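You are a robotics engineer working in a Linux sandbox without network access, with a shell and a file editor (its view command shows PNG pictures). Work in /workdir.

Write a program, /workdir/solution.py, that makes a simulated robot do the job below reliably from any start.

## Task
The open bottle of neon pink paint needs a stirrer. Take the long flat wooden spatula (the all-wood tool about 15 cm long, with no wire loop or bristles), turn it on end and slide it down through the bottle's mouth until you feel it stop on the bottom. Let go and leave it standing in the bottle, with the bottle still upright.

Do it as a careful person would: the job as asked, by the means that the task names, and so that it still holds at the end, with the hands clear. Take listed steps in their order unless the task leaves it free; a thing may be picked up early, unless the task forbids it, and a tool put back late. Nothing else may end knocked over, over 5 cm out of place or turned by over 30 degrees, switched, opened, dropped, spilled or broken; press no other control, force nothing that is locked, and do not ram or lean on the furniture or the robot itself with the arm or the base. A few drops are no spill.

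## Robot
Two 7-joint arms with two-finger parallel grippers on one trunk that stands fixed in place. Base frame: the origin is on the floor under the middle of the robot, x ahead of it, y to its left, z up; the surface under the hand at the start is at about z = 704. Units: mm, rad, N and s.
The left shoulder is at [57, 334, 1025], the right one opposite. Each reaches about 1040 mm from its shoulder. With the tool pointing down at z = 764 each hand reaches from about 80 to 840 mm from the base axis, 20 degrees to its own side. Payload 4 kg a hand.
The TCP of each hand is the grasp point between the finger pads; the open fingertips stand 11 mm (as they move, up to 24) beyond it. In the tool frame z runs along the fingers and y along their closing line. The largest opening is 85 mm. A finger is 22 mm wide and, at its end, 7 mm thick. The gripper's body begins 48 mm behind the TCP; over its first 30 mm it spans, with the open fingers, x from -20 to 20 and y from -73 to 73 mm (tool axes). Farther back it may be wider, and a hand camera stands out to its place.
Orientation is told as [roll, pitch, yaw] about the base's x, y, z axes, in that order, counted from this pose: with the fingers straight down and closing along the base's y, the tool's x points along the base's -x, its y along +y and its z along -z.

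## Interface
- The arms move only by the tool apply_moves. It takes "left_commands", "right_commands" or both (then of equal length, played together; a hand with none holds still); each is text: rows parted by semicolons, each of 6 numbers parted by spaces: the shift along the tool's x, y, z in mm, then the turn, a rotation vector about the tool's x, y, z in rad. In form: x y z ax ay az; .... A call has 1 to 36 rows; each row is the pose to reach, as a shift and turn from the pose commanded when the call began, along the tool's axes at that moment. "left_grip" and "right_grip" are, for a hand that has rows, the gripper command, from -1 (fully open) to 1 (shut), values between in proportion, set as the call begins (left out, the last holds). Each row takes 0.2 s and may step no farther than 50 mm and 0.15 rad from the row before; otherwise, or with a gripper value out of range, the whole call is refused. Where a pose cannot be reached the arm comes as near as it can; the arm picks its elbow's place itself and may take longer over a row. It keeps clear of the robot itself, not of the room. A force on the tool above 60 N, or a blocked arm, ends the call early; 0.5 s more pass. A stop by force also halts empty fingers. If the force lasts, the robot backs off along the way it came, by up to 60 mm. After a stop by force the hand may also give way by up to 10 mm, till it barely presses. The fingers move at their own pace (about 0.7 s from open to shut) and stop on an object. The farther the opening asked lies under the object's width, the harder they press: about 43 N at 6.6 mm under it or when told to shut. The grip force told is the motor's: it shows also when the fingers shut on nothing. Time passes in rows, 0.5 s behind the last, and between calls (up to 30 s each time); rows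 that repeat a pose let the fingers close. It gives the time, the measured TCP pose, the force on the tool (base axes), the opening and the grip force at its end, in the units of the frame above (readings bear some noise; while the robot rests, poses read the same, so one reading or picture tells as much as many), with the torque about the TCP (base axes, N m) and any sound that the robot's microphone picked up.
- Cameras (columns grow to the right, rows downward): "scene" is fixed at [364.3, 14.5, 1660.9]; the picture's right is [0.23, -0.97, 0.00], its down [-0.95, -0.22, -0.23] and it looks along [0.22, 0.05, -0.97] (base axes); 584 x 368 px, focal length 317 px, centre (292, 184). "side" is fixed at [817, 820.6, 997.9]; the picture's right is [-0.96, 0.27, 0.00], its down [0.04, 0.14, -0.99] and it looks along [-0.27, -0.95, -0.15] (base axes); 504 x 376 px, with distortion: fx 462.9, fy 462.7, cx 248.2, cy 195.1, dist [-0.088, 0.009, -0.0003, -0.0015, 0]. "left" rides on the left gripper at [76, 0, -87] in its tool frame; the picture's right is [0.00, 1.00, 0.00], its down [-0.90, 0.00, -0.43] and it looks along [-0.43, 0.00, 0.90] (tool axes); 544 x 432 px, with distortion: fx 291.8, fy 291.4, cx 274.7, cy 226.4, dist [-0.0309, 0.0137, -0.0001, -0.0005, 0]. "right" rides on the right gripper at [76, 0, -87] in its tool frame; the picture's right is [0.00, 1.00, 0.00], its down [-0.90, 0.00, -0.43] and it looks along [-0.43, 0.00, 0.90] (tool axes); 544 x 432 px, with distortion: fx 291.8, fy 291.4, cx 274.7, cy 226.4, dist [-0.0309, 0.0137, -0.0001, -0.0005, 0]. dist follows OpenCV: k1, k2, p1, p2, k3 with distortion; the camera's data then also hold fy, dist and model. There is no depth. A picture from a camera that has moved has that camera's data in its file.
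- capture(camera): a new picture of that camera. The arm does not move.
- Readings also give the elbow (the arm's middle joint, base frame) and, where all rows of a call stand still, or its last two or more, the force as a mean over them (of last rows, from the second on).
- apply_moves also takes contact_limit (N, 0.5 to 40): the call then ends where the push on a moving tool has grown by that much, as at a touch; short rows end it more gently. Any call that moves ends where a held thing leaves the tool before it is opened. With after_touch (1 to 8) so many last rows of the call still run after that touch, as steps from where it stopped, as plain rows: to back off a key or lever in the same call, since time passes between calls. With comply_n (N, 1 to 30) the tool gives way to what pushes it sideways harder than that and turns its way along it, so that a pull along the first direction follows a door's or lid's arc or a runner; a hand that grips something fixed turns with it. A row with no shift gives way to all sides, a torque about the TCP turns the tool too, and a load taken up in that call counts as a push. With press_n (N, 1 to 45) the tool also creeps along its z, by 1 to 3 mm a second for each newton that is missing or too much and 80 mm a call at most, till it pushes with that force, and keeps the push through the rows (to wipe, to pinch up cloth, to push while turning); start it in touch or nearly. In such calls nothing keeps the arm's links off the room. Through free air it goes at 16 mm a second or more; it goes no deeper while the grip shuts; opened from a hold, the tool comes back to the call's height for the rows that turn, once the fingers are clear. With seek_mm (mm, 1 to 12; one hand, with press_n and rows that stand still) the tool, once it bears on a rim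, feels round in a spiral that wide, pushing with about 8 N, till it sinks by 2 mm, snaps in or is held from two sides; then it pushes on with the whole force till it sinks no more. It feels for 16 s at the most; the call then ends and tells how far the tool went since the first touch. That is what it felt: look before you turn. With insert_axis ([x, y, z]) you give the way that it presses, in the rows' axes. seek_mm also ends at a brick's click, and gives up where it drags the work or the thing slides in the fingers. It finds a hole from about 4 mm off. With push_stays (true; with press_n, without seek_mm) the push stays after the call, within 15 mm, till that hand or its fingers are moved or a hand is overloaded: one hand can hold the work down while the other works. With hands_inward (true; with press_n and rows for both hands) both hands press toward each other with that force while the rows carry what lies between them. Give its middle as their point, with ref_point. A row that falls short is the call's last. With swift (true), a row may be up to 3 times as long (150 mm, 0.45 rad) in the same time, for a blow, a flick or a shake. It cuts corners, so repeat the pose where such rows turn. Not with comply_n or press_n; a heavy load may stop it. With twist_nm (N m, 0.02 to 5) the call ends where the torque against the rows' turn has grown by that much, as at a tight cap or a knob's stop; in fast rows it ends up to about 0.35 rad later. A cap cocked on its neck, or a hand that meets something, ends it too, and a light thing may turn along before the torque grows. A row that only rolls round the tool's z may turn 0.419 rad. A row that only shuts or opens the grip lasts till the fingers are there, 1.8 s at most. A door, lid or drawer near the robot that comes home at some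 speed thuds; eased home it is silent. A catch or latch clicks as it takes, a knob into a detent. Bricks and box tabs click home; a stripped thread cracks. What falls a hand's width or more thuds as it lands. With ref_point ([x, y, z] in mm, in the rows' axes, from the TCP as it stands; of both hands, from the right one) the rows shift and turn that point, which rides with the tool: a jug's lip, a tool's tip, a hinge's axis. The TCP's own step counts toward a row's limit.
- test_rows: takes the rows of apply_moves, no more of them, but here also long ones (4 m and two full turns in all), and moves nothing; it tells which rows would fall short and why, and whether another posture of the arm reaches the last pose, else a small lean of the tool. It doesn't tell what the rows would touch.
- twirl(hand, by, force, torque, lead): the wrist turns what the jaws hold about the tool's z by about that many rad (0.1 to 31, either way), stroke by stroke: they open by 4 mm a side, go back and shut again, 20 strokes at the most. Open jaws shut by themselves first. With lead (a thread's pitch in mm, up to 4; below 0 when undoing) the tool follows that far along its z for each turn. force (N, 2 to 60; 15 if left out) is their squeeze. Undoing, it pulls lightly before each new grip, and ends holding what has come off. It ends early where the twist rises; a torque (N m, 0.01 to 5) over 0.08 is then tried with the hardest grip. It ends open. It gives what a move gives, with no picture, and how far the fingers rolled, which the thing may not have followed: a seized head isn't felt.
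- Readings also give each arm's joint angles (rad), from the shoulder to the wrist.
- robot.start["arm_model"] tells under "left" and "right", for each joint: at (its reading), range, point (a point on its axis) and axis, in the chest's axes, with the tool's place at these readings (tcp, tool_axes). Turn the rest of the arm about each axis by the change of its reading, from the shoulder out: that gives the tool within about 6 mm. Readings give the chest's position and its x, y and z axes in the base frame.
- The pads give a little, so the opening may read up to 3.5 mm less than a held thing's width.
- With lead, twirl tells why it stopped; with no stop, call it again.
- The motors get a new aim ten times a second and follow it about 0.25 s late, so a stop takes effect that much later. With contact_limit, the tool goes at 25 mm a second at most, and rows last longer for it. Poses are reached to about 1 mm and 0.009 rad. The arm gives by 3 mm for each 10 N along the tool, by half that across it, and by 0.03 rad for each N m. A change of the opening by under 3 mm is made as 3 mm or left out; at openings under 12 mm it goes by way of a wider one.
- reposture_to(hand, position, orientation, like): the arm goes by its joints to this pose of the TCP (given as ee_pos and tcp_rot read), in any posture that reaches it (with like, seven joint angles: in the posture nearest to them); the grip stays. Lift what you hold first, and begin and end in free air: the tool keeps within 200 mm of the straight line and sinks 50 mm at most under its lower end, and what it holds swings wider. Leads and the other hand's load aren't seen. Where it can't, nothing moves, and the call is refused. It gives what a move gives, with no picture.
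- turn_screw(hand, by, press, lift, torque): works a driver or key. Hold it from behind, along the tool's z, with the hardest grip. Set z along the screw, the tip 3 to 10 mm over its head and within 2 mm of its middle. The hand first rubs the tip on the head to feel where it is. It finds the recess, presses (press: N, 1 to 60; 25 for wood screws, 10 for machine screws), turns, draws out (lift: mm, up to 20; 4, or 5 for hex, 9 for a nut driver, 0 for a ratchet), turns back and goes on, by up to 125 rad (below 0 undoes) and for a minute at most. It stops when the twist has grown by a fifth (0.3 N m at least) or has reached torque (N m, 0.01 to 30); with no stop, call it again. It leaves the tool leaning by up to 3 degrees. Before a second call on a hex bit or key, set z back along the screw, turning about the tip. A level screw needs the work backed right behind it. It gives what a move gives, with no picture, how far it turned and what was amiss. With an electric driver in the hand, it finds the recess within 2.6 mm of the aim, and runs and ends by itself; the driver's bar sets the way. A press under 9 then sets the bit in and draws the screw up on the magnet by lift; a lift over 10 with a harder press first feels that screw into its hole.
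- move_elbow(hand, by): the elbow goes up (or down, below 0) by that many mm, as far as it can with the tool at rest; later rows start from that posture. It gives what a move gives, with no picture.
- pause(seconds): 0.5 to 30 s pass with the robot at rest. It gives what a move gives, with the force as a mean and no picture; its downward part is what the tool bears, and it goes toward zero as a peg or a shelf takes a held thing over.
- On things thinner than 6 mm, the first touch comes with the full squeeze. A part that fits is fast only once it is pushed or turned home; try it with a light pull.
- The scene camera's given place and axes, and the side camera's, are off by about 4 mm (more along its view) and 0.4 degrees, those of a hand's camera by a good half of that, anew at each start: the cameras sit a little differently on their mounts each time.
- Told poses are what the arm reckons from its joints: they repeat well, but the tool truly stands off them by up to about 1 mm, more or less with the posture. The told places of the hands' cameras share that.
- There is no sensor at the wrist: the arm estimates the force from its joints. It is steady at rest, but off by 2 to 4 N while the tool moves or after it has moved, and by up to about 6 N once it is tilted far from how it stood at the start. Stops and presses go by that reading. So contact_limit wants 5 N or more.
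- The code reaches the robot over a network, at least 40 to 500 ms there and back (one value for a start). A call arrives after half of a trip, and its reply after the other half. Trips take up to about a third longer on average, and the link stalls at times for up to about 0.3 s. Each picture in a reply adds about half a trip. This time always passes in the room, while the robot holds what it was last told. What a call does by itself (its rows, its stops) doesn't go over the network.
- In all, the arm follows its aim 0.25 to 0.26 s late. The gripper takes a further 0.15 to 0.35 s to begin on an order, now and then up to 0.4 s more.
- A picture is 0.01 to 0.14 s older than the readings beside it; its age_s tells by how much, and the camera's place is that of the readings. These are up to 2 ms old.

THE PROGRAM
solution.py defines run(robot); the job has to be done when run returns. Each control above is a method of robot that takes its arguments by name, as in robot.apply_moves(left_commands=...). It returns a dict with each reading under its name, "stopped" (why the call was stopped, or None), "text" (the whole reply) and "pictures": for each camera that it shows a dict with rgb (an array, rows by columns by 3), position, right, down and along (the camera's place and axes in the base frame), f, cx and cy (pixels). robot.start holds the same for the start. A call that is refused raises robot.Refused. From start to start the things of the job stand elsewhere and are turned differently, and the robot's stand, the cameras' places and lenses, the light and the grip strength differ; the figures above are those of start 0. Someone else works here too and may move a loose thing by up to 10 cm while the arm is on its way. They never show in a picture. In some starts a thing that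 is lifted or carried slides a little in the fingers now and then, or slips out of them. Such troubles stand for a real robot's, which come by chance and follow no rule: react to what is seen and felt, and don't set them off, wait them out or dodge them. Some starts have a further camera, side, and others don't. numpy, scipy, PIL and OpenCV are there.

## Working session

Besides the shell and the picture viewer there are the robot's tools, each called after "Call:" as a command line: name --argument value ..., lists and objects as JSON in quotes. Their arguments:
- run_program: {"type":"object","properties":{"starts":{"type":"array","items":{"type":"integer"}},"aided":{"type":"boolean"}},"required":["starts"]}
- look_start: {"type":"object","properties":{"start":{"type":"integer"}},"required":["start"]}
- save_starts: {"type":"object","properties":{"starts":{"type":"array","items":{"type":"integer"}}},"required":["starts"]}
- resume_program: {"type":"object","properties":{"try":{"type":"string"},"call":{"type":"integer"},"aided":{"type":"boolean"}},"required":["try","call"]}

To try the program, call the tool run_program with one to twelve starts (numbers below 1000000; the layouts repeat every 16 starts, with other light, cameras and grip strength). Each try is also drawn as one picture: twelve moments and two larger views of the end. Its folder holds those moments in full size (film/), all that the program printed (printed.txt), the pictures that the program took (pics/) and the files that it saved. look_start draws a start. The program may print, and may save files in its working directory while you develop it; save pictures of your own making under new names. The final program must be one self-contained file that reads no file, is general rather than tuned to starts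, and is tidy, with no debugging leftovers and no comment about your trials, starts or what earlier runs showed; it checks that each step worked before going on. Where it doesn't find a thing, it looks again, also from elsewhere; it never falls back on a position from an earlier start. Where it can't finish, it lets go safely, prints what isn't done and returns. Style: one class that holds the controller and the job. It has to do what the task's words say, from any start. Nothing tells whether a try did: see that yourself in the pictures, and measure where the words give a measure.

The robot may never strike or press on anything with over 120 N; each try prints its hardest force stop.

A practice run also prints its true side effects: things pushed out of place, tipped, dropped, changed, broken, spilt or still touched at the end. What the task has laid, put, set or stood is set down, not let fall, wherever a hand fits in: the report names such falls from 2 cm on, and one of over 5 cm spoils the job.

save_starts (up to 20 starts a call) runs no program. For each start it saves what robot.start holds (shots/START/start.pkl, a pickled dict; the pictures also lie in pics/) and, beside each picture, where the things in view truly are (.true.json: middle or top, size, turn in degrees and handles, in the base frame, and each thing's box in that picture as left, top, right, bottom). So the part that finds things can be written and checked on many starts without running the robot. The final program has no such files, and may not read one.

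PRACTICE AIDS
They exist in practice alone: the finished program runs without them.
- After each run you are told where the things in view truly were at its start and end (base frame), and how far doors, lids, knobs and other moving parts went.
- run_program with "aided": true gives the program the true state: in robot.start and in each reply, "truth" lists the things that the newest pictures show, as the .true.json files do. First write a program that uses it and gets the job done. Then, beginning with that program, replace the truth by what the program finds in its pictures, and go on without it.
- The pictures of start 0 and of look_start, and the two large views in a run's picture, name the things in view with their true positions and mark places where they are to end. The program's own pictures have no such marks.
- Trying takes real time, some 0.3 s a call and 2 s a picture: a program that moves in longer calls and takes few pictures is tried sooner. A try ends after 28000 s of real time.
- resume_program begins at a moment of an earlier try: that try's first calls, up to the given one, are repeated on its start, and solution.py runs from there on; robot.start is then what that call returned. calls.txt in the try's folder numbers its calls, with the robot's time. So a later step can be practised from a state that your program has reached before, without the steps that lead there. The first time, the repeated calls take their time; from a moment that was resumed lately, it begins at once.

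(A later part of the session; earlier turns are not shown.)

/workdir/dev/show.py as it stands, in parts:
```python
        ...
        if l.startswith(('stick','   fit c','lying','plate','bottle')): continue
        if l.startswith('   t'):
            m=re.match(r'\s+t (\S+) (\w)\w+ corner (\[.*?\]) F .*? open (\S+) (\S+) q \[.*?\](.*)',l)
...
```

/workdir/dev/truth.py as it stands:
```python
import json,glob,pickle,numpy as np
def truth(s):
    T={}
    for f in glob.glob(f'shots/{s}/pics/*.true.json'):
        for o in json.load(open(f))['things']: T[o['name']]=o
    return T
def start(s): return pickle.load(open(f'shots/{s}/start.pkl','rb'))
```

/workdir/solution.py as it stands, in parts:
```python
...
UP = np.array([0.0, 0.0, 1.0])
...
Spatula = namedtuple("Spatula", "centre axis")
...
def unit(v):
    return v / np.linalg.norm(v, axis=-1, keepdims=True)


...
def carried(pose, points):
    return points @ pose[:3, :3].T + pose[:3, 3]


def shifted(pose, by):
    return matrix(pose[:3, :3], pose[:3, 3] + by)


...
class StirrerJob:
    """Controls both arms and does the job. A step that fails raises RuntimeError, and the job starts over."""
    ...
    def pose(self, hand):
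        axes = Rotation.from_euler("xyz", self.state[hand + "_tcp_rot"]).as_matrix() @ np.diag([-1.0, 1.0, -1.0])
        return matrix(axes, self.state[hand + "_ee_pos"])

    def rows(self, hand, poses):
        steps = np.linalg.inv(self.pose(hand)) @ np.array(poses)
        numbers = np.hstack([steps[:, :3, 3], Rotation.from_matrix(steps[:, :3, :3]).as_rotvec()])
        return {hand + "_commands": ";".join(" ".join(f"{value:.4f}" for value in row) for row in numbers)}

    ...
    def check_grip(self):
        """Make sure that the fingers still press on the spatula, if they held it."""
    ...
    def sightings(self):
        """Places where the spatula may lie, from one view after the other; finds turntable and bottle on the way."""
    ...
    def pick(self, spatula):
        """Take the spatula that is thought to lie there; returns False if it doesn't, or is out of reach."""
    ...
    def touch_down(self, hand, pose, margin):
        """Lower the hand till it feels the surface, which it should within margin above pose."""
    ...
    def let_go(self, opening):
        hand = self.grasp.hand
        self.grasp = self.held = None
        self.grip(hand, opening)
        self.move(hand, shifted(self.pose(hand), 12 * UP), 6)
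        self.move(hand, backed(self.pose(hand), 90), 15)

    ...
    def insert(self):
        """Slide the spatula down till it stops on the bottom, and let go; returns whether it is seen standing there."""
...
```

```bash
cd /workdir && sed -i "s/if l.startswith('   t'):/if l.startswith('   t '):/" dev/show.py && python3 dev/show.py runs/009_start5 runs/009_start10 runs/009_start8
```

```text
== runs/009_start5
S:S715,154,783/-69/0 | hover ('left', False, 45.0) [50. 0.] | L:S715,154,783/-69/0 | -> centre [714.5 158.5 785. ] | L:S715,154,783/-69/0 | -> centre [715.2 155.6 785. ] | t26.7 STOP z780.1 touch | L:S715,154,813/-70/1 | hold42.7 | held 0.67 [-0.1 0.4] [-0.5 2.1] | lay ([480., 185., 709.]), ([-0., 1., -0.])) | t35.4 STOP z866.1  stopped in row 4 (left hand): the held thing left the tool; the commanded pose is now the measured one | TROUBLE the spatula is not in the fingers | S:S713,167,783/-67/0 | S:S713,167,783/-67/0 | hover ('left', False, 45.0) [50. 0.] | L:S713,167,783/-67/0 | -> centre [712.7 170.6 785. ] | L:S713,167,783/-67/0 | -> centre [714.1 166.7 785. ] | t62.7 STOP z780.3 touch | t68.5 STOP z811.5  stopped in row 4 (left hand): the held thing left the tool; the commanded pose is now the measured one | TROUBLE the spatula is not in the fingers | S:S712,170,783/-67/0 | S:S712,170,783/-67/0 | hover ('left', False, 45.0) [50. 0.] | L:S712,170,783/-67/0 | -> centre [712. 173.6 785. ] | L:S712,170,783/-67/0 | -> centre [713.2 169.9 785. ] | t96.2 STOP z780.1 touch | L:S712,171,813/-67/1 | hold46.8 | held 0.692 [0.8 0.6] [-1.1 -0.6] | lay ([480., 185., 709.]), ([-0., 1., -0.])) | t104.9 STOP z865.4  stopped in row 4 (left hand): the held thing left the tool; the commanded pose is now the measured one | TROUBLE the spatula is not in the fingers | S:S707,186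,783/-59/0 | S:S707,186,783/-59/0 | hover ('left', False, 45.0) [50. 0.] | L:S707,186,783/-59/0 | -> centre [706.7 188.1 785. ] | L:S707,186,783/-59/0 | -> centre [707.6 186.2 785. ] | t132.2 STOP z780. touch | L:S708,186,812/-59/0 | hold44.4 | held 0.67 [ 0.7 -0. ] [-0.5 1.4]
== runs/009_start10
S:S783,264,783/-87/0 | test:l joint 6, 7 at its end  | test:l joint 6, 7 at its end  | test:l joint 6, 7 at its end  | test:l joint 6, 7 at its end  | hover ('right', True, 45.0) [ 55. -24.] | R:S783,264,783/-87/0 | -> centre [786.4 262.3 785. ] | R:S783,264,783/-87/0 | -> centre [787.5 262.3 785. ] | t23.4 STOP z779.1 touch | t31.4 STOP z780.1 touch | R:S802,262,813/-113/1 | hold42.2 | held 0.696 [-1.4 2.3] [2.3 3.5] | lay ([530., 235., 709.]), ([0., 1., 0.])) | S:S531,237,766/-93/1 | t46.4 STOP z705. touch | hover ('right', True, 12.0) [50. 0.] | R:S530,238,707/-92/0 | -> centre [533.3 237.3 709. ] | R:S530,238,707/-92/0 | -> centre [533.5 237.7 709. ] | t63.5 STOP z703.7 touch | R:S530,238,737/-91/0 | hold11.8 | held 0.724 [-0.6 -1.2] [2.1 1.5] | R:S449,-137,930/-98/91 | hold12.4 | held 0.8 [-0.1 -0.9] [2.2 0.6] | R:S434,-93,917/-122/90 | hold11.9 | held 0.799 [ 0.2 -1. ] [1.9 1. ] | R:S434,-93,882/-167/90 | hold11.6 | t92.7 STOP z846.6 touch | tip [434.8 -93.1 707.6] | R:S435,-93,783/157/90 | hold11.4 | R:S439,-102,782/-72/98 | mouth 0.413
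== runs/009_start8
S:S744,88,783/-48/0 | hover ('left', False, 45.0) [50. 0.] | L:S744,88,783/-48/0 | -> centre [746.9 91.8 785. ] | L:S744,88,783/-48/0 | -> centre [746.2 91.2 785. ] | t23.6 STOP z779.3 touch | L:S747,90,813/-49/0 | hold44.5 | held 0.656 [-3.7 1.1] [-3.6 -0.4] | lay ([450., 74., 709.]), ([ 0.3, 0.9, -0. ])) | S:S449,74,767/-111/0 | t39.0 STOP z704.5 touch | test:l joint 6, 7 at its end  | test:l joint 5, 6 at its end  | test:l joint 6, 7 at its end  | test:l joint 5, 6 at its end  | test:l joint 6, 7 at its end  | test:l joint 5, 6 at its end  | test:l joint 6, 7 at its end  | test:l joint 5, 6 at its end  | test:l joint 6, 7 at its end  | test:l joint 5, 6 at its end  | hover ('right', True, 12.0) [35. 0.] | R:S449,74,707/-111/0 | -> centre [450.6 70.8 709. ] | R:S531,123,707/-111/0 | -> centre [530.4 119.9 709. ] | R:S531,123,707/-111/0 | -> centre [529.6 118.1 709. ] | hover ('right', True, 12.0) [50. 0.] | R:S531,123,707/-111/0 | -> centre [530. 111.5 709. ] | hover ('left', True, 12.0) [45. 0.] | L:S531,123,707/-111/0 | -> centre [536.2 124.3 709. ] | hover ('right', True, 12.0) [50. 0.] | R:S531,123,707/-111/0 | -> centre [532.3 122.2 709. ] | R:S531,123,707/-111/0 | -> centre [532.9 121.6 709. ] | t104.1 STOP z703.8 touch | R:S532,124,737/-110/0 | hold10.3 | held 0.717 [ 1.5 -0.6] [0.5 1.6] | R:S523,-187,928/107/89 | hold9.7 | held 0.799 [ 2.4 -0.7] [-0.6 1.3] | R:S535,-135,915/90/88 | hold10.1 | held 0.778 [ 2. -0.6] [-0.5 1.5] | R:S537,-133,881/94/88 | hold10.5 | t134.6 STOP z847.7 touch | tip [ 539. -133.4 708.3] | R:S537,-136,783/80/88 | hold10.2 | R:S540,-133,783/45/85 | mouth 0.299
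```

```bash
cd /workdir && cp solution.py dev/main.py && cat dev/main.py > solution.py && cat >> solution.py <<'EOF'


def run(robot):
    np.set_printoptions(precision=1, suppress=True, linewidth=200)
    job = StirrerJob(robot)
    guess = next(job.sightings())
    for k in range(3):
        try:
            job.pick(guess)
            hand = job.grasp.hand
            guess = Spatula(carried(job.pose(hand), job.held.centre) * [1, 1, 0] + [0, 0, 785], unit(job.pose(hand)[:3, :3] @ job.held.axis * [1, 1, 0]))
            base = job.pose(hand)
            for i in range(14):
                job.state = robot.apply_moves(**job.rows(hand, [shifted(base, [0, 0, 10 * (i % 2)])]))
                r = robot.capture(camera=hand)
                t = [t for t in r["truth"] if "spatula" in t["name"]][0]
                print(job.state["time"], job.state[hand + "_opening"], job.state[hand + "_grasp_force"], carried(np.linalg.inv(job.pose(hand)), np.array(t["centre"])), t["tilt"], end=" | ")
                job.check_grip()
            job.touch_down(hand, shifted(base, -30 * UP), 10)
            job.let_go(36)
        except RuntimeError as e:
            print(e)
        print()
EOF
```

```text
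(no output)
```

Call:
run_program --starts '[5]' --aided true

```text
start 5: the program ran to its end; ended at 183 s after 118 calls; force stops 0; side effects: none; picture: runs/010_start5/film.png
truly, at the start (base frame, mm): wooden modelling spatula middle [715.0, 154.0, 783.0], turned -69.0 degrees; pink paint top [604.0, -92.0, 708.0], turned -115.0 degrees; neon pink paint bottle middle [604.0, -92.0, 766.0], turned -115.0 degrees; lime pencil middle [715.0, -160.0, 803.0], turned 0.0 degrees; blue paint tube middle [640.0, -306.0, 813.0], turned -98.0 degrees; white tissue ball middle [645.0, -242.0, 770.0], turned -90.0 degrees; glue cap middle [748.0, -218.0, 825.0], turned -90.0 degrees; dark purple paint cap middle [735.0, -280.0, 845.0], turned -90.0 degrees; black pastel box middle [698.0, -213.0, 770.0], turned -78.0 degrees; neon yellow paint cap middle [672.0, -367.0, 854.0], turned -90.0 degrees; neon pink paint cap middle [400.0, -230.0, 715.0], turned -90.0 degrees; blue tube's cap middle [640.0, -306.0, 752.0], turned -98.0 degrees; small glue bottle middle [748.0, -218.0, 782.0], turned -90.0 degrees; dark purple paint bottle middle [735.0, -280.0, 794.0], turned -90.0 degrees; crimson paint cap middle [640.0, -443.0, 894.0], turned -90.0 degrees; neon yellow paint bottle middle [672.0, -367.0, 800.0], turned -90.0 degrees
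truly, at the end (base frame, mm): wooden modelling spatula middle [777.0, 169.0, 783.0], turned -58.0 degrees; pink paint top [604.0, -92.0, 708.0], turned -115.0 degrees; turntable plate middle [778.0, 147.0, 772.0], turned to 2.8 degrees (shut 0.0, open 360.0); turntable middle [778.0, 147.0, 743.0], turned -90.0 degrees; craft mat middle [852.0, 152.0, 721.0], turned -82.0 degrees; dry clay scrap middle [739.0, 352.0, 778.0], turned -14.0 degrees; dry clay scrap middle [752.0, 353.0, 771.0], turned -58.0 degrees; dry clay scrap middle [725.0, 355.0, 772.0], turned -115.0 degrees; dry clay scrap middle [738.0, 355.0, 762.0], turned -90.0 degrees; dry clay scrap middle [758.0, 365.0, 762.0], turned -39.0 degrees; dry clay scrap middle [766.0, 373.0, 773.0], turned 1.0 degrees; flat wooden stick middle [751.0, 379.0, 788.0], turned 22.0 degrees; dry clay scrap middle [718.0, 365.0, 762.0], turned -148.0 degrees; dry clay scrap middle [710.0, 373.0, 773.0], turned -155.0 degrees; dry clay scrap middle [736.0, 383.0, 774.0], turned -61.0 degrees; clay scrap tub middle [738.0, 380.0, 766.0], turned -90.0 degrees
truly, parts that move: fixative spray button slides from 0 (shut) to 3 (open) mm: -0 at the start, -0 to -0 on the way, -0 at the end; turntable plate turns from 0 (shut) to 360 (open) degrees: -0 at the start, -0.9 to 2.9 on the way, 2.8 at the end
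34.6 13.2 36.5 [ 9.2  0.4 45. ] 0 | 36.5 13.2 36.2 [ 8.7  0.1 45.1] 0 | 38.5 13.2 36.0 [ 8.6  0.7 45.5] 0 | 40.5 13.2 35.6 [ 9.3 -0.1 44.5] 0 | 42.6 13.2 35.9 [ 8.4  0.2 45.4] 0 | 44.6 13.2 35.7 [ 8.5 -0.1 44.9] 0 | 46.6 13.2 35.6 [ 8.3  0.3 44.9] 0 | 48.6 13.2 35.7 [ 8.7  0.6 44.5] 0 | 50.6 13.2 36.0 [ 8.4  0.4 44.8] 0 | 52.6 13.2 35.9 [ 9.6  0.4 44.7] 0 | 54.6 13.2 35.6 [ 8.6  1.  45.2] 0 | 56.6 13.2 36.2 [ 8.8 -0.  44.9] 1 | 58.5 13.2 35.7 [ 8.5  0.5 45.8] 0 | 60.5 13.2 35.9 [ 8.8  0.2 44.9] 1 | 
The spatula is no longer where it was.
113.0 13.2 35.6 [ 9.4  0.3 45.1] 0 | 115.0 13.2 35.5 [ 9.6  0.  46.1] 0 | 117.0 13.2 35.5 [ 9.3  0.5 45.5] 0 | 119.0 13.2 35.9 [ 9.7  0.  45.7] 0 | 121.0 13.2 36.1 [ 9.3  0.8 46.1] 0 | 123.0 13.2 35.7 [10.2 -0.5 45.3] 0 | 124.9 13.2 35.9 [ 9.1  0.4 46.5] 0 | 126.9 13.2 35.9 [ 9.4  0.4 45.7] 0 | 128.8 13.2 35.8 [ 9.4 -0.3 45.6] 0 | 130.7 13.2 35.7 [ 9.5  0.1 44.5] 0 | 132.8 13.2 35.2 [10.   0.3 46. ] 0 | 134.8 13.2 36.2 [10.1 -0.3 45. ] 0 | 136.8 13.2 35.6 [ 8.3  0.8 46.7] 2 | 138.8 13.2 36.1 [ 9.1 -0.6 46.4] 2 | 
178.1 13.2 36.0 [ 9.5  0.5 45.2] 1 | 180.0 11.7 2.0 [-26.5   2.6  63.9] 0 | the spatula is not in the fingers
```

```bash
cd /workdir && cp dev/main.py solution.py && python3 - <<'EOF'
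import sys; sys.path.insert(0,'dev')
from truth import *
np.set_printoptions(precision=2,suppress=True,linewidth=200)
S=[start(s) for s in range(56)]
print(np.array(S[0]['arm_model']['left']['range']).T)
for h in('left','right'):
    P=np.array([s[h+'_ee_pos'] for s in S]); Q=np.array([s[h+'_joint angles'] for s in S]); R=np.array([s[h+'_tcp_rot'] for s in S])
    print(h,P.min(0),P.max(0),R.min(0),R.max(0)); print(Q[:16].T)
print(sum('side' in s['pictures'] for s in S), S[0].keys())
EOF
ls runs/009_start8/pics | grep png | tr '\n' ' '
```

```text
[[-3.05 -2.2  -3.05  0.03 -3.05 -2.04 -3.05]
 [ 3.05  2.2   3.05  2.53  3.05  2.04  3.05]]
left [451.9 185.8 921.9] [ 612.7  506.1 1029.4] [-0. -0. -0.] [0. 0. 0.]
[[-0.6  -0.44 -0.24  0.63  0.42 -0.16 -0.41 -0.45 -0.2   0.51  0.47 -0.36 -0.5  -0.58 -0.42  0.5 ]
 [ 0.74  0.56  0.46  0.61  0.57  0.54  0.67  0.61  0.81  0.46  0.47  0.7   0.51  0.68  0.69  0.51]
 [-1.16 -1.05 -0.71  1.05  1.16 -0.76 -0.88 -0.82 -0.83  0.9   0.86 -0.88 -1.04 -0.98 -1.08  0.86]
 [ 1.59  1.57  1.54  1.54  1.44  1.46  1.41  1.48  1.24  1.53  1.55  1.38  1.57  1.55  1.41  1.59]
 [ 0.7   0.5   0.31 -0.55 -0.52  0.38  0.52  0.46  0.58 -0.36 -0.37  0.55  0.45  0.59  0.61 -0.4 ]
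 [ 1.28  1.31  1.25  1.3   1.46  1.29  1.3   1.25  1.33  1.33  1.29  1.3   1.32  1.23  1.4   1.23]
 [ 2.46  2.46  2.63 -2.66 -2.41  2.51  2.64  2.72  2.54 -2.72 -2.7   2.6   2.54  2.64  2.48 -2.71]]
right [ 375.5 -274.6  921.3] [ 589.6  -17.7 1028.9] [-0. -0. -0.] [0. 0. 0.]
[[-0.17 -0.14 -0.23  0.38  0.74 -0.01 -0.23  0.31 -0.35 -0.13 -0.16  0.11 -0.01  0.18  0.04  0.18]
 [ 0.54  0.59  0.7   0.53  0.35  0.59  0.53  0.54  0.5   0.58  0.55  0.68  0.57  0.6   0.6   0.65]
 [-0.81 -0.77 -0.84 -0.34 -0.04 -0.71 -0.78 -0.44 -0.89 -0.78 -0.82 -0.59 -0.69 -0.47 -0.64 -0.5 ]
 [ 1.4   1.5   1.43  1.52  1.56  1.32  1.55  1.56  1.53  1.43  1.37  1.39  1.29  1.28  1.34  1.32]
 [ 0.39  0.43  0.54  0.19  0.01  0.38  0.39  0.25  0.39  0.41  0.4   0.39  0.36  0.27  0.36  0.31]
 [ 1.37  1.22  1.24  1.12  1.23  1.36  1.22  1.09  1.3   1.29  1.39  1.18  1.4   1.32  1.31  1.25]
 [ 2.5   2.45  2.47  2.38  2.36  2.46  2.53  2.34  2.56  2.46  2.49  2.4   2.48  2.5   2.46  2.45]]
56 dict_keys(['stopped', 'text', 'time', 'left_ee_pos', 'left_tcp_rot', 'left_ft_force', 'left_ft_torque', 'left_opening', 'left_grasp_force', 'left_joint angles', 'left_elbow', 'right_ee_pos', 'right_tcp_rot', 'right_ft_force', 'right_ft_torque', 'right_opening', 'right_grasp_force', 'right_joint angles', 'right_elbow', 'chest position', 'chest axes', 'pictures', 'arm_model'])
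000_left.png 000_right.png 000_scene.png 000_side.png 003_scene.png 008_left.png 011_left.png 018_left.png 022_scene.png 047_right.png 050_right.png 052_right.png 057_right.png 065_left.png 073_right.png 075_right.png 083_right.png 088_right.png 090_right.png 094_right.png 098_right.png 102_right.png 
```

```bash
cd /workdir && wc -l solution.py && sed -n 1,360p solution.py
```

```text
754 solution.py
"""Stand the wooden spatula in the open bottle of neon pink paint.

The hand leans along the spatula and pinches the very end of its handle, since only that end stays
above the bottle's rim. If the handle is out of reach, the spatula is first taken by its blade and
laid on the table the other way round. Lengths are in mm, angles in rad, poses 4 x 4 matrices of the TCP.
"""
from collections import namedtuple
from itertools import islice

import cv2
import numpy as np
from scipy.ndimage import map_coordinates
from scipy.optimize import minimize
from scipy.spatial.transform import Rotation

UP = np.array([0.0, 0.0, 1.0])
HANDS = ("left", "right")

# The things: the bottle's profile as (height, radius), the spatula's as (distance from the butt, half width).
TABLE_Z = 704.0
PLATE_HEIGHT, PLATE_RADIUS, MAT_HEIGHT = 76.0, 140.0, 17.0
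BOTTLE_HEIGHT, BOTTLE_FLOOR = 125.0, 3.0
BOTTLE_BODY = [(0.0, 24.0), (3.0, 26.0), (98.0, 26.0), (106.0, 21.5)]
BOTTLE_NECK = [(106.0, 21.5), (BOTTLE_HEIGHT, 21.5)]
LENGTH, THICKNESS = 150.0, 6.0
HALF_WIDTHS = [(0.0, 1.8), (1.2, 3.6), (7.0, 6.0), (45.0, 5.2), (80.0, 4.6), (105.0, 6.5), (124.0, 6.8), (133.0, 5.3),
               (139.0, 3.7), (148.0, 0.2)]

# The hand, in tool axes: the fingertips' lower corner, and balls (x, y, z, radius) that cover hand and wrist.
CORNER = np.array([-11.0, 0.0, 23.5])
WRIST_DEPTH, WRIST_REACH = 310.0, (300.0, 722.0)
HAND_BALLS = np.array([[0, 25, -5, 15], [0, -25, -5, 15], [0, 48, -50, 22], [0, -48, -50, 22], [0, 0, -90, 40],
                       [-42, 0, -102, 25], [80, 0, -95, 28], [60, 25, -165, 30], [60, -25, -165, 30],
                       [0, 0, -160, 47], [0, 0, -235, 47], [0, 0, -310, 58]], float)
BALL_UNDERSIDE = np.array([[0, 0, -1.0]] + [[np.cos(a) * c, np.sin(a) * c, -s] for c, s in ((0.71, 0.71), (1, 0))
                                            for a in np.arange(8) * np.pi / 4])
FULL_OPENING, PICK_OPENING = 85.0, 36.0
HANDLE_HOLD, MIDDLE_HOLD = 12.0, 45.0
TOUCH_FORCE = 6.0

Spatula = namedtuple("Spatula", "centre axis")
Grasp = namedtuple("Grasp", "hand by_handle hold lean skew pose")


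def log(*words):  # DEBUG
    with open("log.txt", "a") as out: print(*words, file=out)  # DEBUG
# DEBUG
# DEBUG
def unit(v):
    return v / np.linalg.norm(v, axis=-1, keepdims=True)


def level(heading):
    return np.array([np.cos(heading), np.sin(heading), 0.0])


def heading_of(v):
    return np.arctan2(v[1], v[0])


def matrix(axes, origin):
    pose = np.eye(4)
    pose[:3, :3], pose[:3, 3] = axes, origin
    return pose


def hand_pose(point, heading, lean, ref=CORNER):
    """The pose that puts the tool's point ref on point, the fingers leaning from straight down toward heading."""
    x = np.cos(lean) * level(heading) + np.sin(lean) * UP
    z = np.sin(lean) * level(heading) - np.cos(lean) * UP
    axes = np.column_stack([x, np.cross(z, x), z])
    return matrix(axes, point - axes @ ref)


def grasp_pose(spatula, by_handle, hold, lean, skew=0.0):
    """The pose with the fingertips down on either side of a lying spatula, hold away from one of its ends."""
    out = spatula.axis if by_handle else -spatula.axis
    return hand_pose(spatula.centre - (LENGTH / 2 - hold) * out - (THICKNESS - 1) * UP, heading_of(out) + skew, lean)


def is_near(pose, other, distance, angle):
    return (np.linalg.norm((pose - other)[:3, 3]) < distance
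            and Rotation.from_matrix(pose[:3, :3].T @ other[:3, :3]).magnitude() < angle)


def carried(pose, points):
    return points @ pose[:3, :3].T + pose[:3, 3]


def shifted(pose, by):
    return matrix(pose[:3, :3], pose[:3, 3] + by)


def backed(pose, distance):
    return shifted(pose, -distance * pose[:3, 2])


def between(start, end, step, turn, long_way=False):
    """Poses from start to end: the TCP goes straight, its z axis swings the short way and it rolls either way."""
    swing = Rotation.align_vectors([end[:3, 2]], [start[:3, 2]])[0]
    rest = (swing.as_matrix() @ start[:3, :3]).T @ end[:3, :3]
    roll = np.arctan2(rest[1, 0], rest[0, 0])
    if long_way:
        roll -= np.copysign(2 * np.pi, roll)
    shift = end[:3, 3] - start[:3, 3]
    count = int(np.ceil(max(np.linalg.norm(shift) / step, np.hypot(roll, swing.magnitude()) / turn, 1)))
    shares = np.arange(1, count + 1)[:, None] / count
    axes = (Rotation.from_rotvec(shares * swing.as_rotvec()).as_matrix() @ start[:3, :3]
            @ Rotation.from_rotvec(shares * roll * UP).as_matrix())
    return [matrix(a, start[:3, 3] + share * shift) for a, share in zip(axes, shares)]


def lens(pic):
    inner = np.array([[pic["f"], 0, pic["cx"]], [0, pic.get("fy", pic["f"]), pic["cy"]], [0, 0, 1.0]])
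    return inner, np.array(pic.get("dist", np.zeros(5)), float), np.array([pic["right"], pic["down"], pic["along"]])


def project(pic, points):
    inner, (k1, k2, p1, p2, k3), axes = lens(pic)
    local = (points - pic["position"]) @ axes.T
    depth = np.maximum(local[..., 2], 1.0)
    x, y = np.clip(local[..., 0] / depth, -1.5, 1.5), np.clip(local[..., 1] / depth, -1.5, 1.5)
    r2 = x * x + y * y
    gain = 1 + r2 * (k1 + r2 * (k2 + r2 * k3))
    u = x * gain + 2 * p1 * x * y + p2 * (r2 + 2 * x * x)
    v = y * gain + p1 * (r2 + 2 * y * y) + 2 * p2 * x * y
    return np.stack([u * inner[0, 0] + inner[0, 2], v * inner[1, 1] + inner[1, 2]], -1)


def sight_line(pic, pixel):
    inner, dist, axes = lens(pic)
    x, y = cv2.undistortPoints(np.array([[pixel]], float), inner, dist).ravel()
    return np.array([x, y, 1.0]) @ axes


def at_height(pic, point, z):
    """Where the line of sight through point meets the height z."""
    ray = point - pic["position"]
    return pic["position"] + ray * (z - pic["position"][2]) / ray[2]


def sample(pic, image, points, outside=0.0):
    pixels = project(pic, points)
    return map_coordinates(image, [pixels[..., 1], pixels[..., 0]], order=1, cval=outside)


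def level_grid(centre, reach, pitch, heading=0.0):
    steps = np.arange(-reach, reach + pitch / 2, pitch)
    return centre + steps[None, :, None] * level(heading) + steps[:, None, None] * level(heading + np.pi / 2)


def climb(score, start, steps):
    """The nearest maximum of score, and its place."""
    start = np.array(start, float)
    options = {"initial_simplex": np.vstack([start, start + np.diag(steps)]), "xatol": 0.05, "fatol": 1e-4}
    fit = minimize(lambda x: -score(x), start, method="Nelder-Mead", options=options)
    return -fit.fun, fit.x


def channels(pic):
    """Red, green and blue, smoothed and balanced on the palest things in view."""
    rgb = cv2.GaussianBlur(pic["rgb"].astype(np.float32), (0, 0), 0.7)
    pixels = rgb[::3, ::3].reshape(-1, 3)
    pixels = pixels[pixels.max(1) < 250]
    white = np.median(pixels[pixels.min(1) >= np.percentile(pixels.min(1), 88)], axis=0)
    return cv2.split(rgb * np.clip(white.mean() / white, 0.9, 1.1))


def woodiness(pic):
    """How much each pixel looks like pale wood: yellowish, or nearly burnt out against a dark ground."""
    r, g, b = channels(pic)
    yellow = (np.minimum(r, g) - b - np.maximum(g - r, 0) - np.maximum(r - 1.45 * g, 0)) / (r + g + b + 60)
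    r, g, b = cv2.split(cv2.GaussianBlur(pic["rgb"].astype(np.float32), (0, 0), 0.7))
    alone = cv2.blur(np.float32(g > 140), (121, 121)) < 0.27
    glare = np.clip((g - 160) / 50, 0, 1) * np.clip((r - b - 8) / 12, 0, 1) * alone
    return np.maximum(np.maximum(yellow, 0.08 * glare), 0.015)


def pinkness(pic):
    r, g, b = channels(pic)
    excess = r - g - 0.8 * np.maximum(g - b, 0) - 1.5 * np.maximum(b - 0.35 * r - 0.65 * g - 15, 0)
    return np.clip((excess / (r + 25) - 0.15) / 0.25, 0, 1)


def find_plate(pic):
    """The middle of the turntable's top: a pale disc with a clay-stained centre."""
    r, g, b = channels(pic)
    pale = np.float32((np.minimum(np.minimum(r, g), b) > 0.45 * np.percentile((r + g + b) / 3, 97)) & (g - r < 0.15 * g))
    stain = woodiness(pic) * pale
    pitch = 5.0
    grid = level_grid(np.array([700.0, 0.0, TABLE_Z + PLATE_HEIGHT]), 600, pitch)
    seen = sample(pic, np.ones_like(r), grid)
    radius = np.hypot(*np.mgrid[-40:41, -40:41]) * pitch

    def mean(image, inner, outer):
        ring = np.float32((radius >= inner) & (radius < outer))
        return cv2.filter2D(sample(pic, image, grid), -1, ring) / (cv2.filter2D(seen, -1, ring) + 0.05 * ring.sum())

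    rim = PLATE_RADIUS
    score = (np.minimum(mean(pale, 0, rim), mean(pale, rim - 20, rim)) - mean(pale, rim, rim + 20)
             + 3 * (mean(stain, 0, 100) - mean(stain, rim - 12, rim)))
    return grid[np.unravel_index(np.argmax(score), score.shape)] if score.max() > 0.65 else None


def bottle_mask(pic, foot):
    mask = np.zeros(pic["rgb"].shape[:2], np.uint8)
    circle = np.array([level(a) for a in np.linspace(0, 2 * np.pi, 32, endpoint=False)])
    for part in (BOTTLE_BODY, BOTTLE_NECK):
        rings = np.vstack([foot + height * UP + radius * circle for height, radius in part])
        cv2.fillConvexPoly(mask, cv2.convexHull(np.int32(project(pic, rings) * 16)), 1, shift=4)
    return mask > 0


def find_bottle(pic):
    """The foot of the bright pink thing whose outline is that of the upright bottle."""
    pink, red = pinkness(pic), channels(pic)[0]
    solid = cv2.morphologyEx(np.uint8(pink > 0.5), cv2.MORPH_CLOSE, np.ones((3, 21)))
    _, labels, stats, centres = cv2.connectedComponentsWithStats(solid)
    found = [(0.7, None)]
    for label in 1 + np.argsort(-stats[1:, cv2.CC_STAT_AREA])[:4]:
        ray = sight_line(pic, centres[label])
        if stats[label, cv2.CC_STAT_AREA] < 80 or ray[2] > -0.05 or np.percentile(red[labels == label], 80) < 128:
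            continue
        blob = np.maximum(pink, cv2.erode(solid, np.ones((3, 3)))) * cv2.dilate(np.uint8(labels == label), np.ones((5, 5)))
        area = blob.sum()

        def overlap(xy):
            mask = bottle_mask(pic, np.append(xy, TABLE_Z))
            common = blob[mask].sum()
            return common / (area + np.count_nonzero(mask) - common)

        quality, xy = climb(overlap, at_height(pic, pic["position"] + ray, TABLE_Z + 85)[:2], [10, 10])
        found.append((quality, np.append(xy, TABLE_Z)))
    log("bottle", [(round(float(q), 2), p) for q, p in found[1:]])  # DEBUG
    return max(found, key=lambda fit: fit[0])[1]


def spot_sticks(pic, centre, reach):
    """Wood-coloured streaks about as long as the spatula, on the level of centre, the clearest first."""
    wood = woodiness(pic)
    found = []
    for heading in np.radians(np.arange(0, 180, 4)):
        grid = level_grid(centre, reach, 2.0, heading)
        view = cv2.blur(sample(pic, wood, grid), (3, 3))
        ridge = view - np.maximum(np.roll(view, 6, 0), np.roll(view, -6, 0))
        piece = cv2.blur(np.clip(ridge, -0.02, 0.06), (13, 1))
        pieces = np.array([np.roll(piece, shift, 1) for shift in (-26, -13, 0, 13, 26)])
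        beyond = np.maximum(np.roll(piece, 47, 1), np.roll(piece, -47, 1))
        score = 0.5 * (pieces.min(0) + pieces.mean(0)) - 0.3 * np.maximum(beyond, 0)
        for _ in range(3):
            row, col = np.unravel_index(np.argmax(score), score.shape)
            if score[row, col] > 0.015:
                found.append((score[row, col], Spatula(grid[row, col], level(heading))))
            score[max(row - 15, 0):row + 15, max(col - 40, 0):col + 40] = -1
    sticks = []
    for q, stick in sorted(found, key=lambda entry: -entry[0]):
        if all(np.linalg.norm(stick.centre - other.centre) > 50 for other in sticks):
            log("stick", round(float(q), 3), stick.centre)  # DEBUG
            sticks.append(stick)
    return sticks


def spatula_edge():
    """Points on the spatula's outline, as (along, across) from its middle, and their outward normals."""
    knots = np.array(HALF_WIDTHS).T
    along = np.concatenate([np.arange(1, 10, 1.0), np.arange(11, 125, 4.0), np.arange(126, 147, 1.5)])
    slope = np.interp(along + 0.5, *knots) - np.interp(along - 0.5, *knots)
    points = np.column_stack([along - LENGTH / 2, np.interp(along, *knots)])
    normals = unit(np.column_stack([-slope, np.ones_like(slope)]))
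    butt = np.array([[knots[0, 0] - LENGTH / 2, side] for side in (-1.5, -0.5, 0.5, 1.5)])
    return np.vstack([points, points * [1, -1], butt]), np.vstack([normals, normals * [1, -1], [[-1, 0]] * 4])


EDGE_POINTS, EDGE_NORMALS = spatula_edge()


def edge_match(pic, wood, spatula, across, gap):
    """How well wood ends along the outline of this spatula, from -1 to 1; gap is the blur allowed."""
    plane = np.array([spatula.axis, across])
    inside, outside = (sample(pic, wood, spatula.centre + (EDGE_POINTS + side * gap * EDGE_NORMALS) @ plane)
                       for side in (-1, 1))
    return np.tanh((inside - outside) / 0.06).mean()


def fit_lying(pic, guess):
    """The match and the place of a spatula that lies flat near guess; its axis runs from handle to blade."""
    wood = woodiness(pic)
    fits = []
    for heading in heading_of(guess.axis) + np.array([0, np.pi]):
        def place(x):
            centre = guess.centre + x[0] * level(heading) + x[1] * level(heading + np.pi / 2)
            axis = level(heading + x[3] / 100)
            return Spatula(at_height(pic, centre, centre[2] + x[2]), axis), np.cross(UP, axis)

        _, (_, aside, _, yaw) = climb(lambda x: edge_match(pic, wood, *place(x), 3.0), np.zeros(4), [6, 3, 9, 3])
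        for along in (-12, -6, 0, 6, 12):
            quality, x = climb(lambda x: edge_match(pic, wood, *place(x), 1.5), [along, aside, 0, yaw], [3, 1.5, 4, 1.5])
            fits.append((quality, place(x)[0]))
    log("lying", [(round(float(q), 3), s.centre, round(float(np.degrees(heading_of(s.axis))), 1)) for q, s in (max(f, key=lambda f: f[0]) for f in (fits[:5], fits[5:]))])  # DEBUG
    return max(fits, key=lambda fit: fit[0])


def held_spatula(grasp, pitch=0.0, yaw=0.0, aside=0.0, slide=0.0):
    """The spatula in tool axes, pivoted about the pinch and slid out of it; also the direction of its width."""
    pinch = CORNER + THICKNESS / 2 * np.array([np.sin(grasp.lean), 0, -np.cos(grasp.lean)]) + [0, aside, 0]
    lean = grasp.lean + pitch
    out = unit(np.array([np.cos(lean), np.tan(yaw), np.sin(lean)]))
    across = np.cross([-np.sin(lean), 0, np.cos(lean)], out)
    return Spatula(pinch + (LENGTH / 2 - grasp.hold + slide) * out, out if grasp.by_handle else -out), across


def fit_held(pic, pose, grasp):
    """The match, and the spatula in tool axes, as the hand's own camera sees it."""
    wood = woodiness(pic)

    def place(x):
        return held_spatula(grasp, x[0] / 100, x[1] / 100, x[2], x[3])

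    def match(x, gap):
        spatula, across = place(x)
        axes = pose[:3, :3]
        return edge_match(pic, wood, Spatula(carried(pose, spatula.centre), axes @ spatula.axis), axes @ across, gap)

    coarse = [(pitch, yaw, aside, 0) for pitch in range(-16, 64, 4) for yaw in range(-15, 16, 3) for aside in (-3, 0, 3)]
    starts = sorted(coarse, key=lambda x: -match(x, 3.0))[:4]
    quality, x = max((climb(lambda x: match(x, 1.5), start, [3, 1.5, 1.5, 3]) for start in starts), key=lambda fit: fit[0])
    log("held", round(float(quality), 3), "pitch, yaw deg", np.degrees(x[:2] / 100), "aside, slide", x[2:])  # DEBUG
    return quality, place(x)[0]


def fills_mouth(pic, foot):
    """Whether something that is not pink stands in the bottle's mouth."""
    grid = level_grid(np.zeros(3), 18, 1.0).reshape(-1, 3)
    mouth = foot + BOTTLE_HEIGHT * UP + grid[np.linalg.norm(grid, axis=1) < 18]
    share = np.mean(sample(pic, pinkness(pic), mouth, outside=1.0) < 0.6)
    log("mouth", round(float(share), 3))  # DEBUG
    return share > 0.04


class StirrerJob:
    """Controls both arms and does the job. A step that fails raises RuntimeError, and the job starts over."""

    def __init__(self, robot):
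        self.robot = robot
        self.state = robot.start
        chest, chest_axes = np.array(self.state["chest position"]), np.array(self.state["chest axes"])
        self.shoulder = {hand: chest + self.state["arm_model"][hand]["point"][1] @ chest_axes for hand in HANDS}
        self.plate = self.bottle = self.overview = None
        self.grasp = self.held = None

    # Moving

    def pose(self, hand):
        axes = Rotation.from_euler("xyz", self.state[hand + "_tcp_rot"]).as_matrix() @ np.diag([-1.0, 1.0, -1.0])
        return matrix(axes, self.state[hand + "_ee_pos"])

    def rows(self, hand, poses):
        steps = np.linalg.inv(self.pose(hand)) @ np.array(poses)
        numbers = np.hstack([steps[:, :3, 3], Rotation.from_matrix(steps[:, :3, :3]).as_rotvec()])
        return {hand + "_commands": ";".join(" ".join(f"{value:.4f}" for value in row) for row in numbers)}
```

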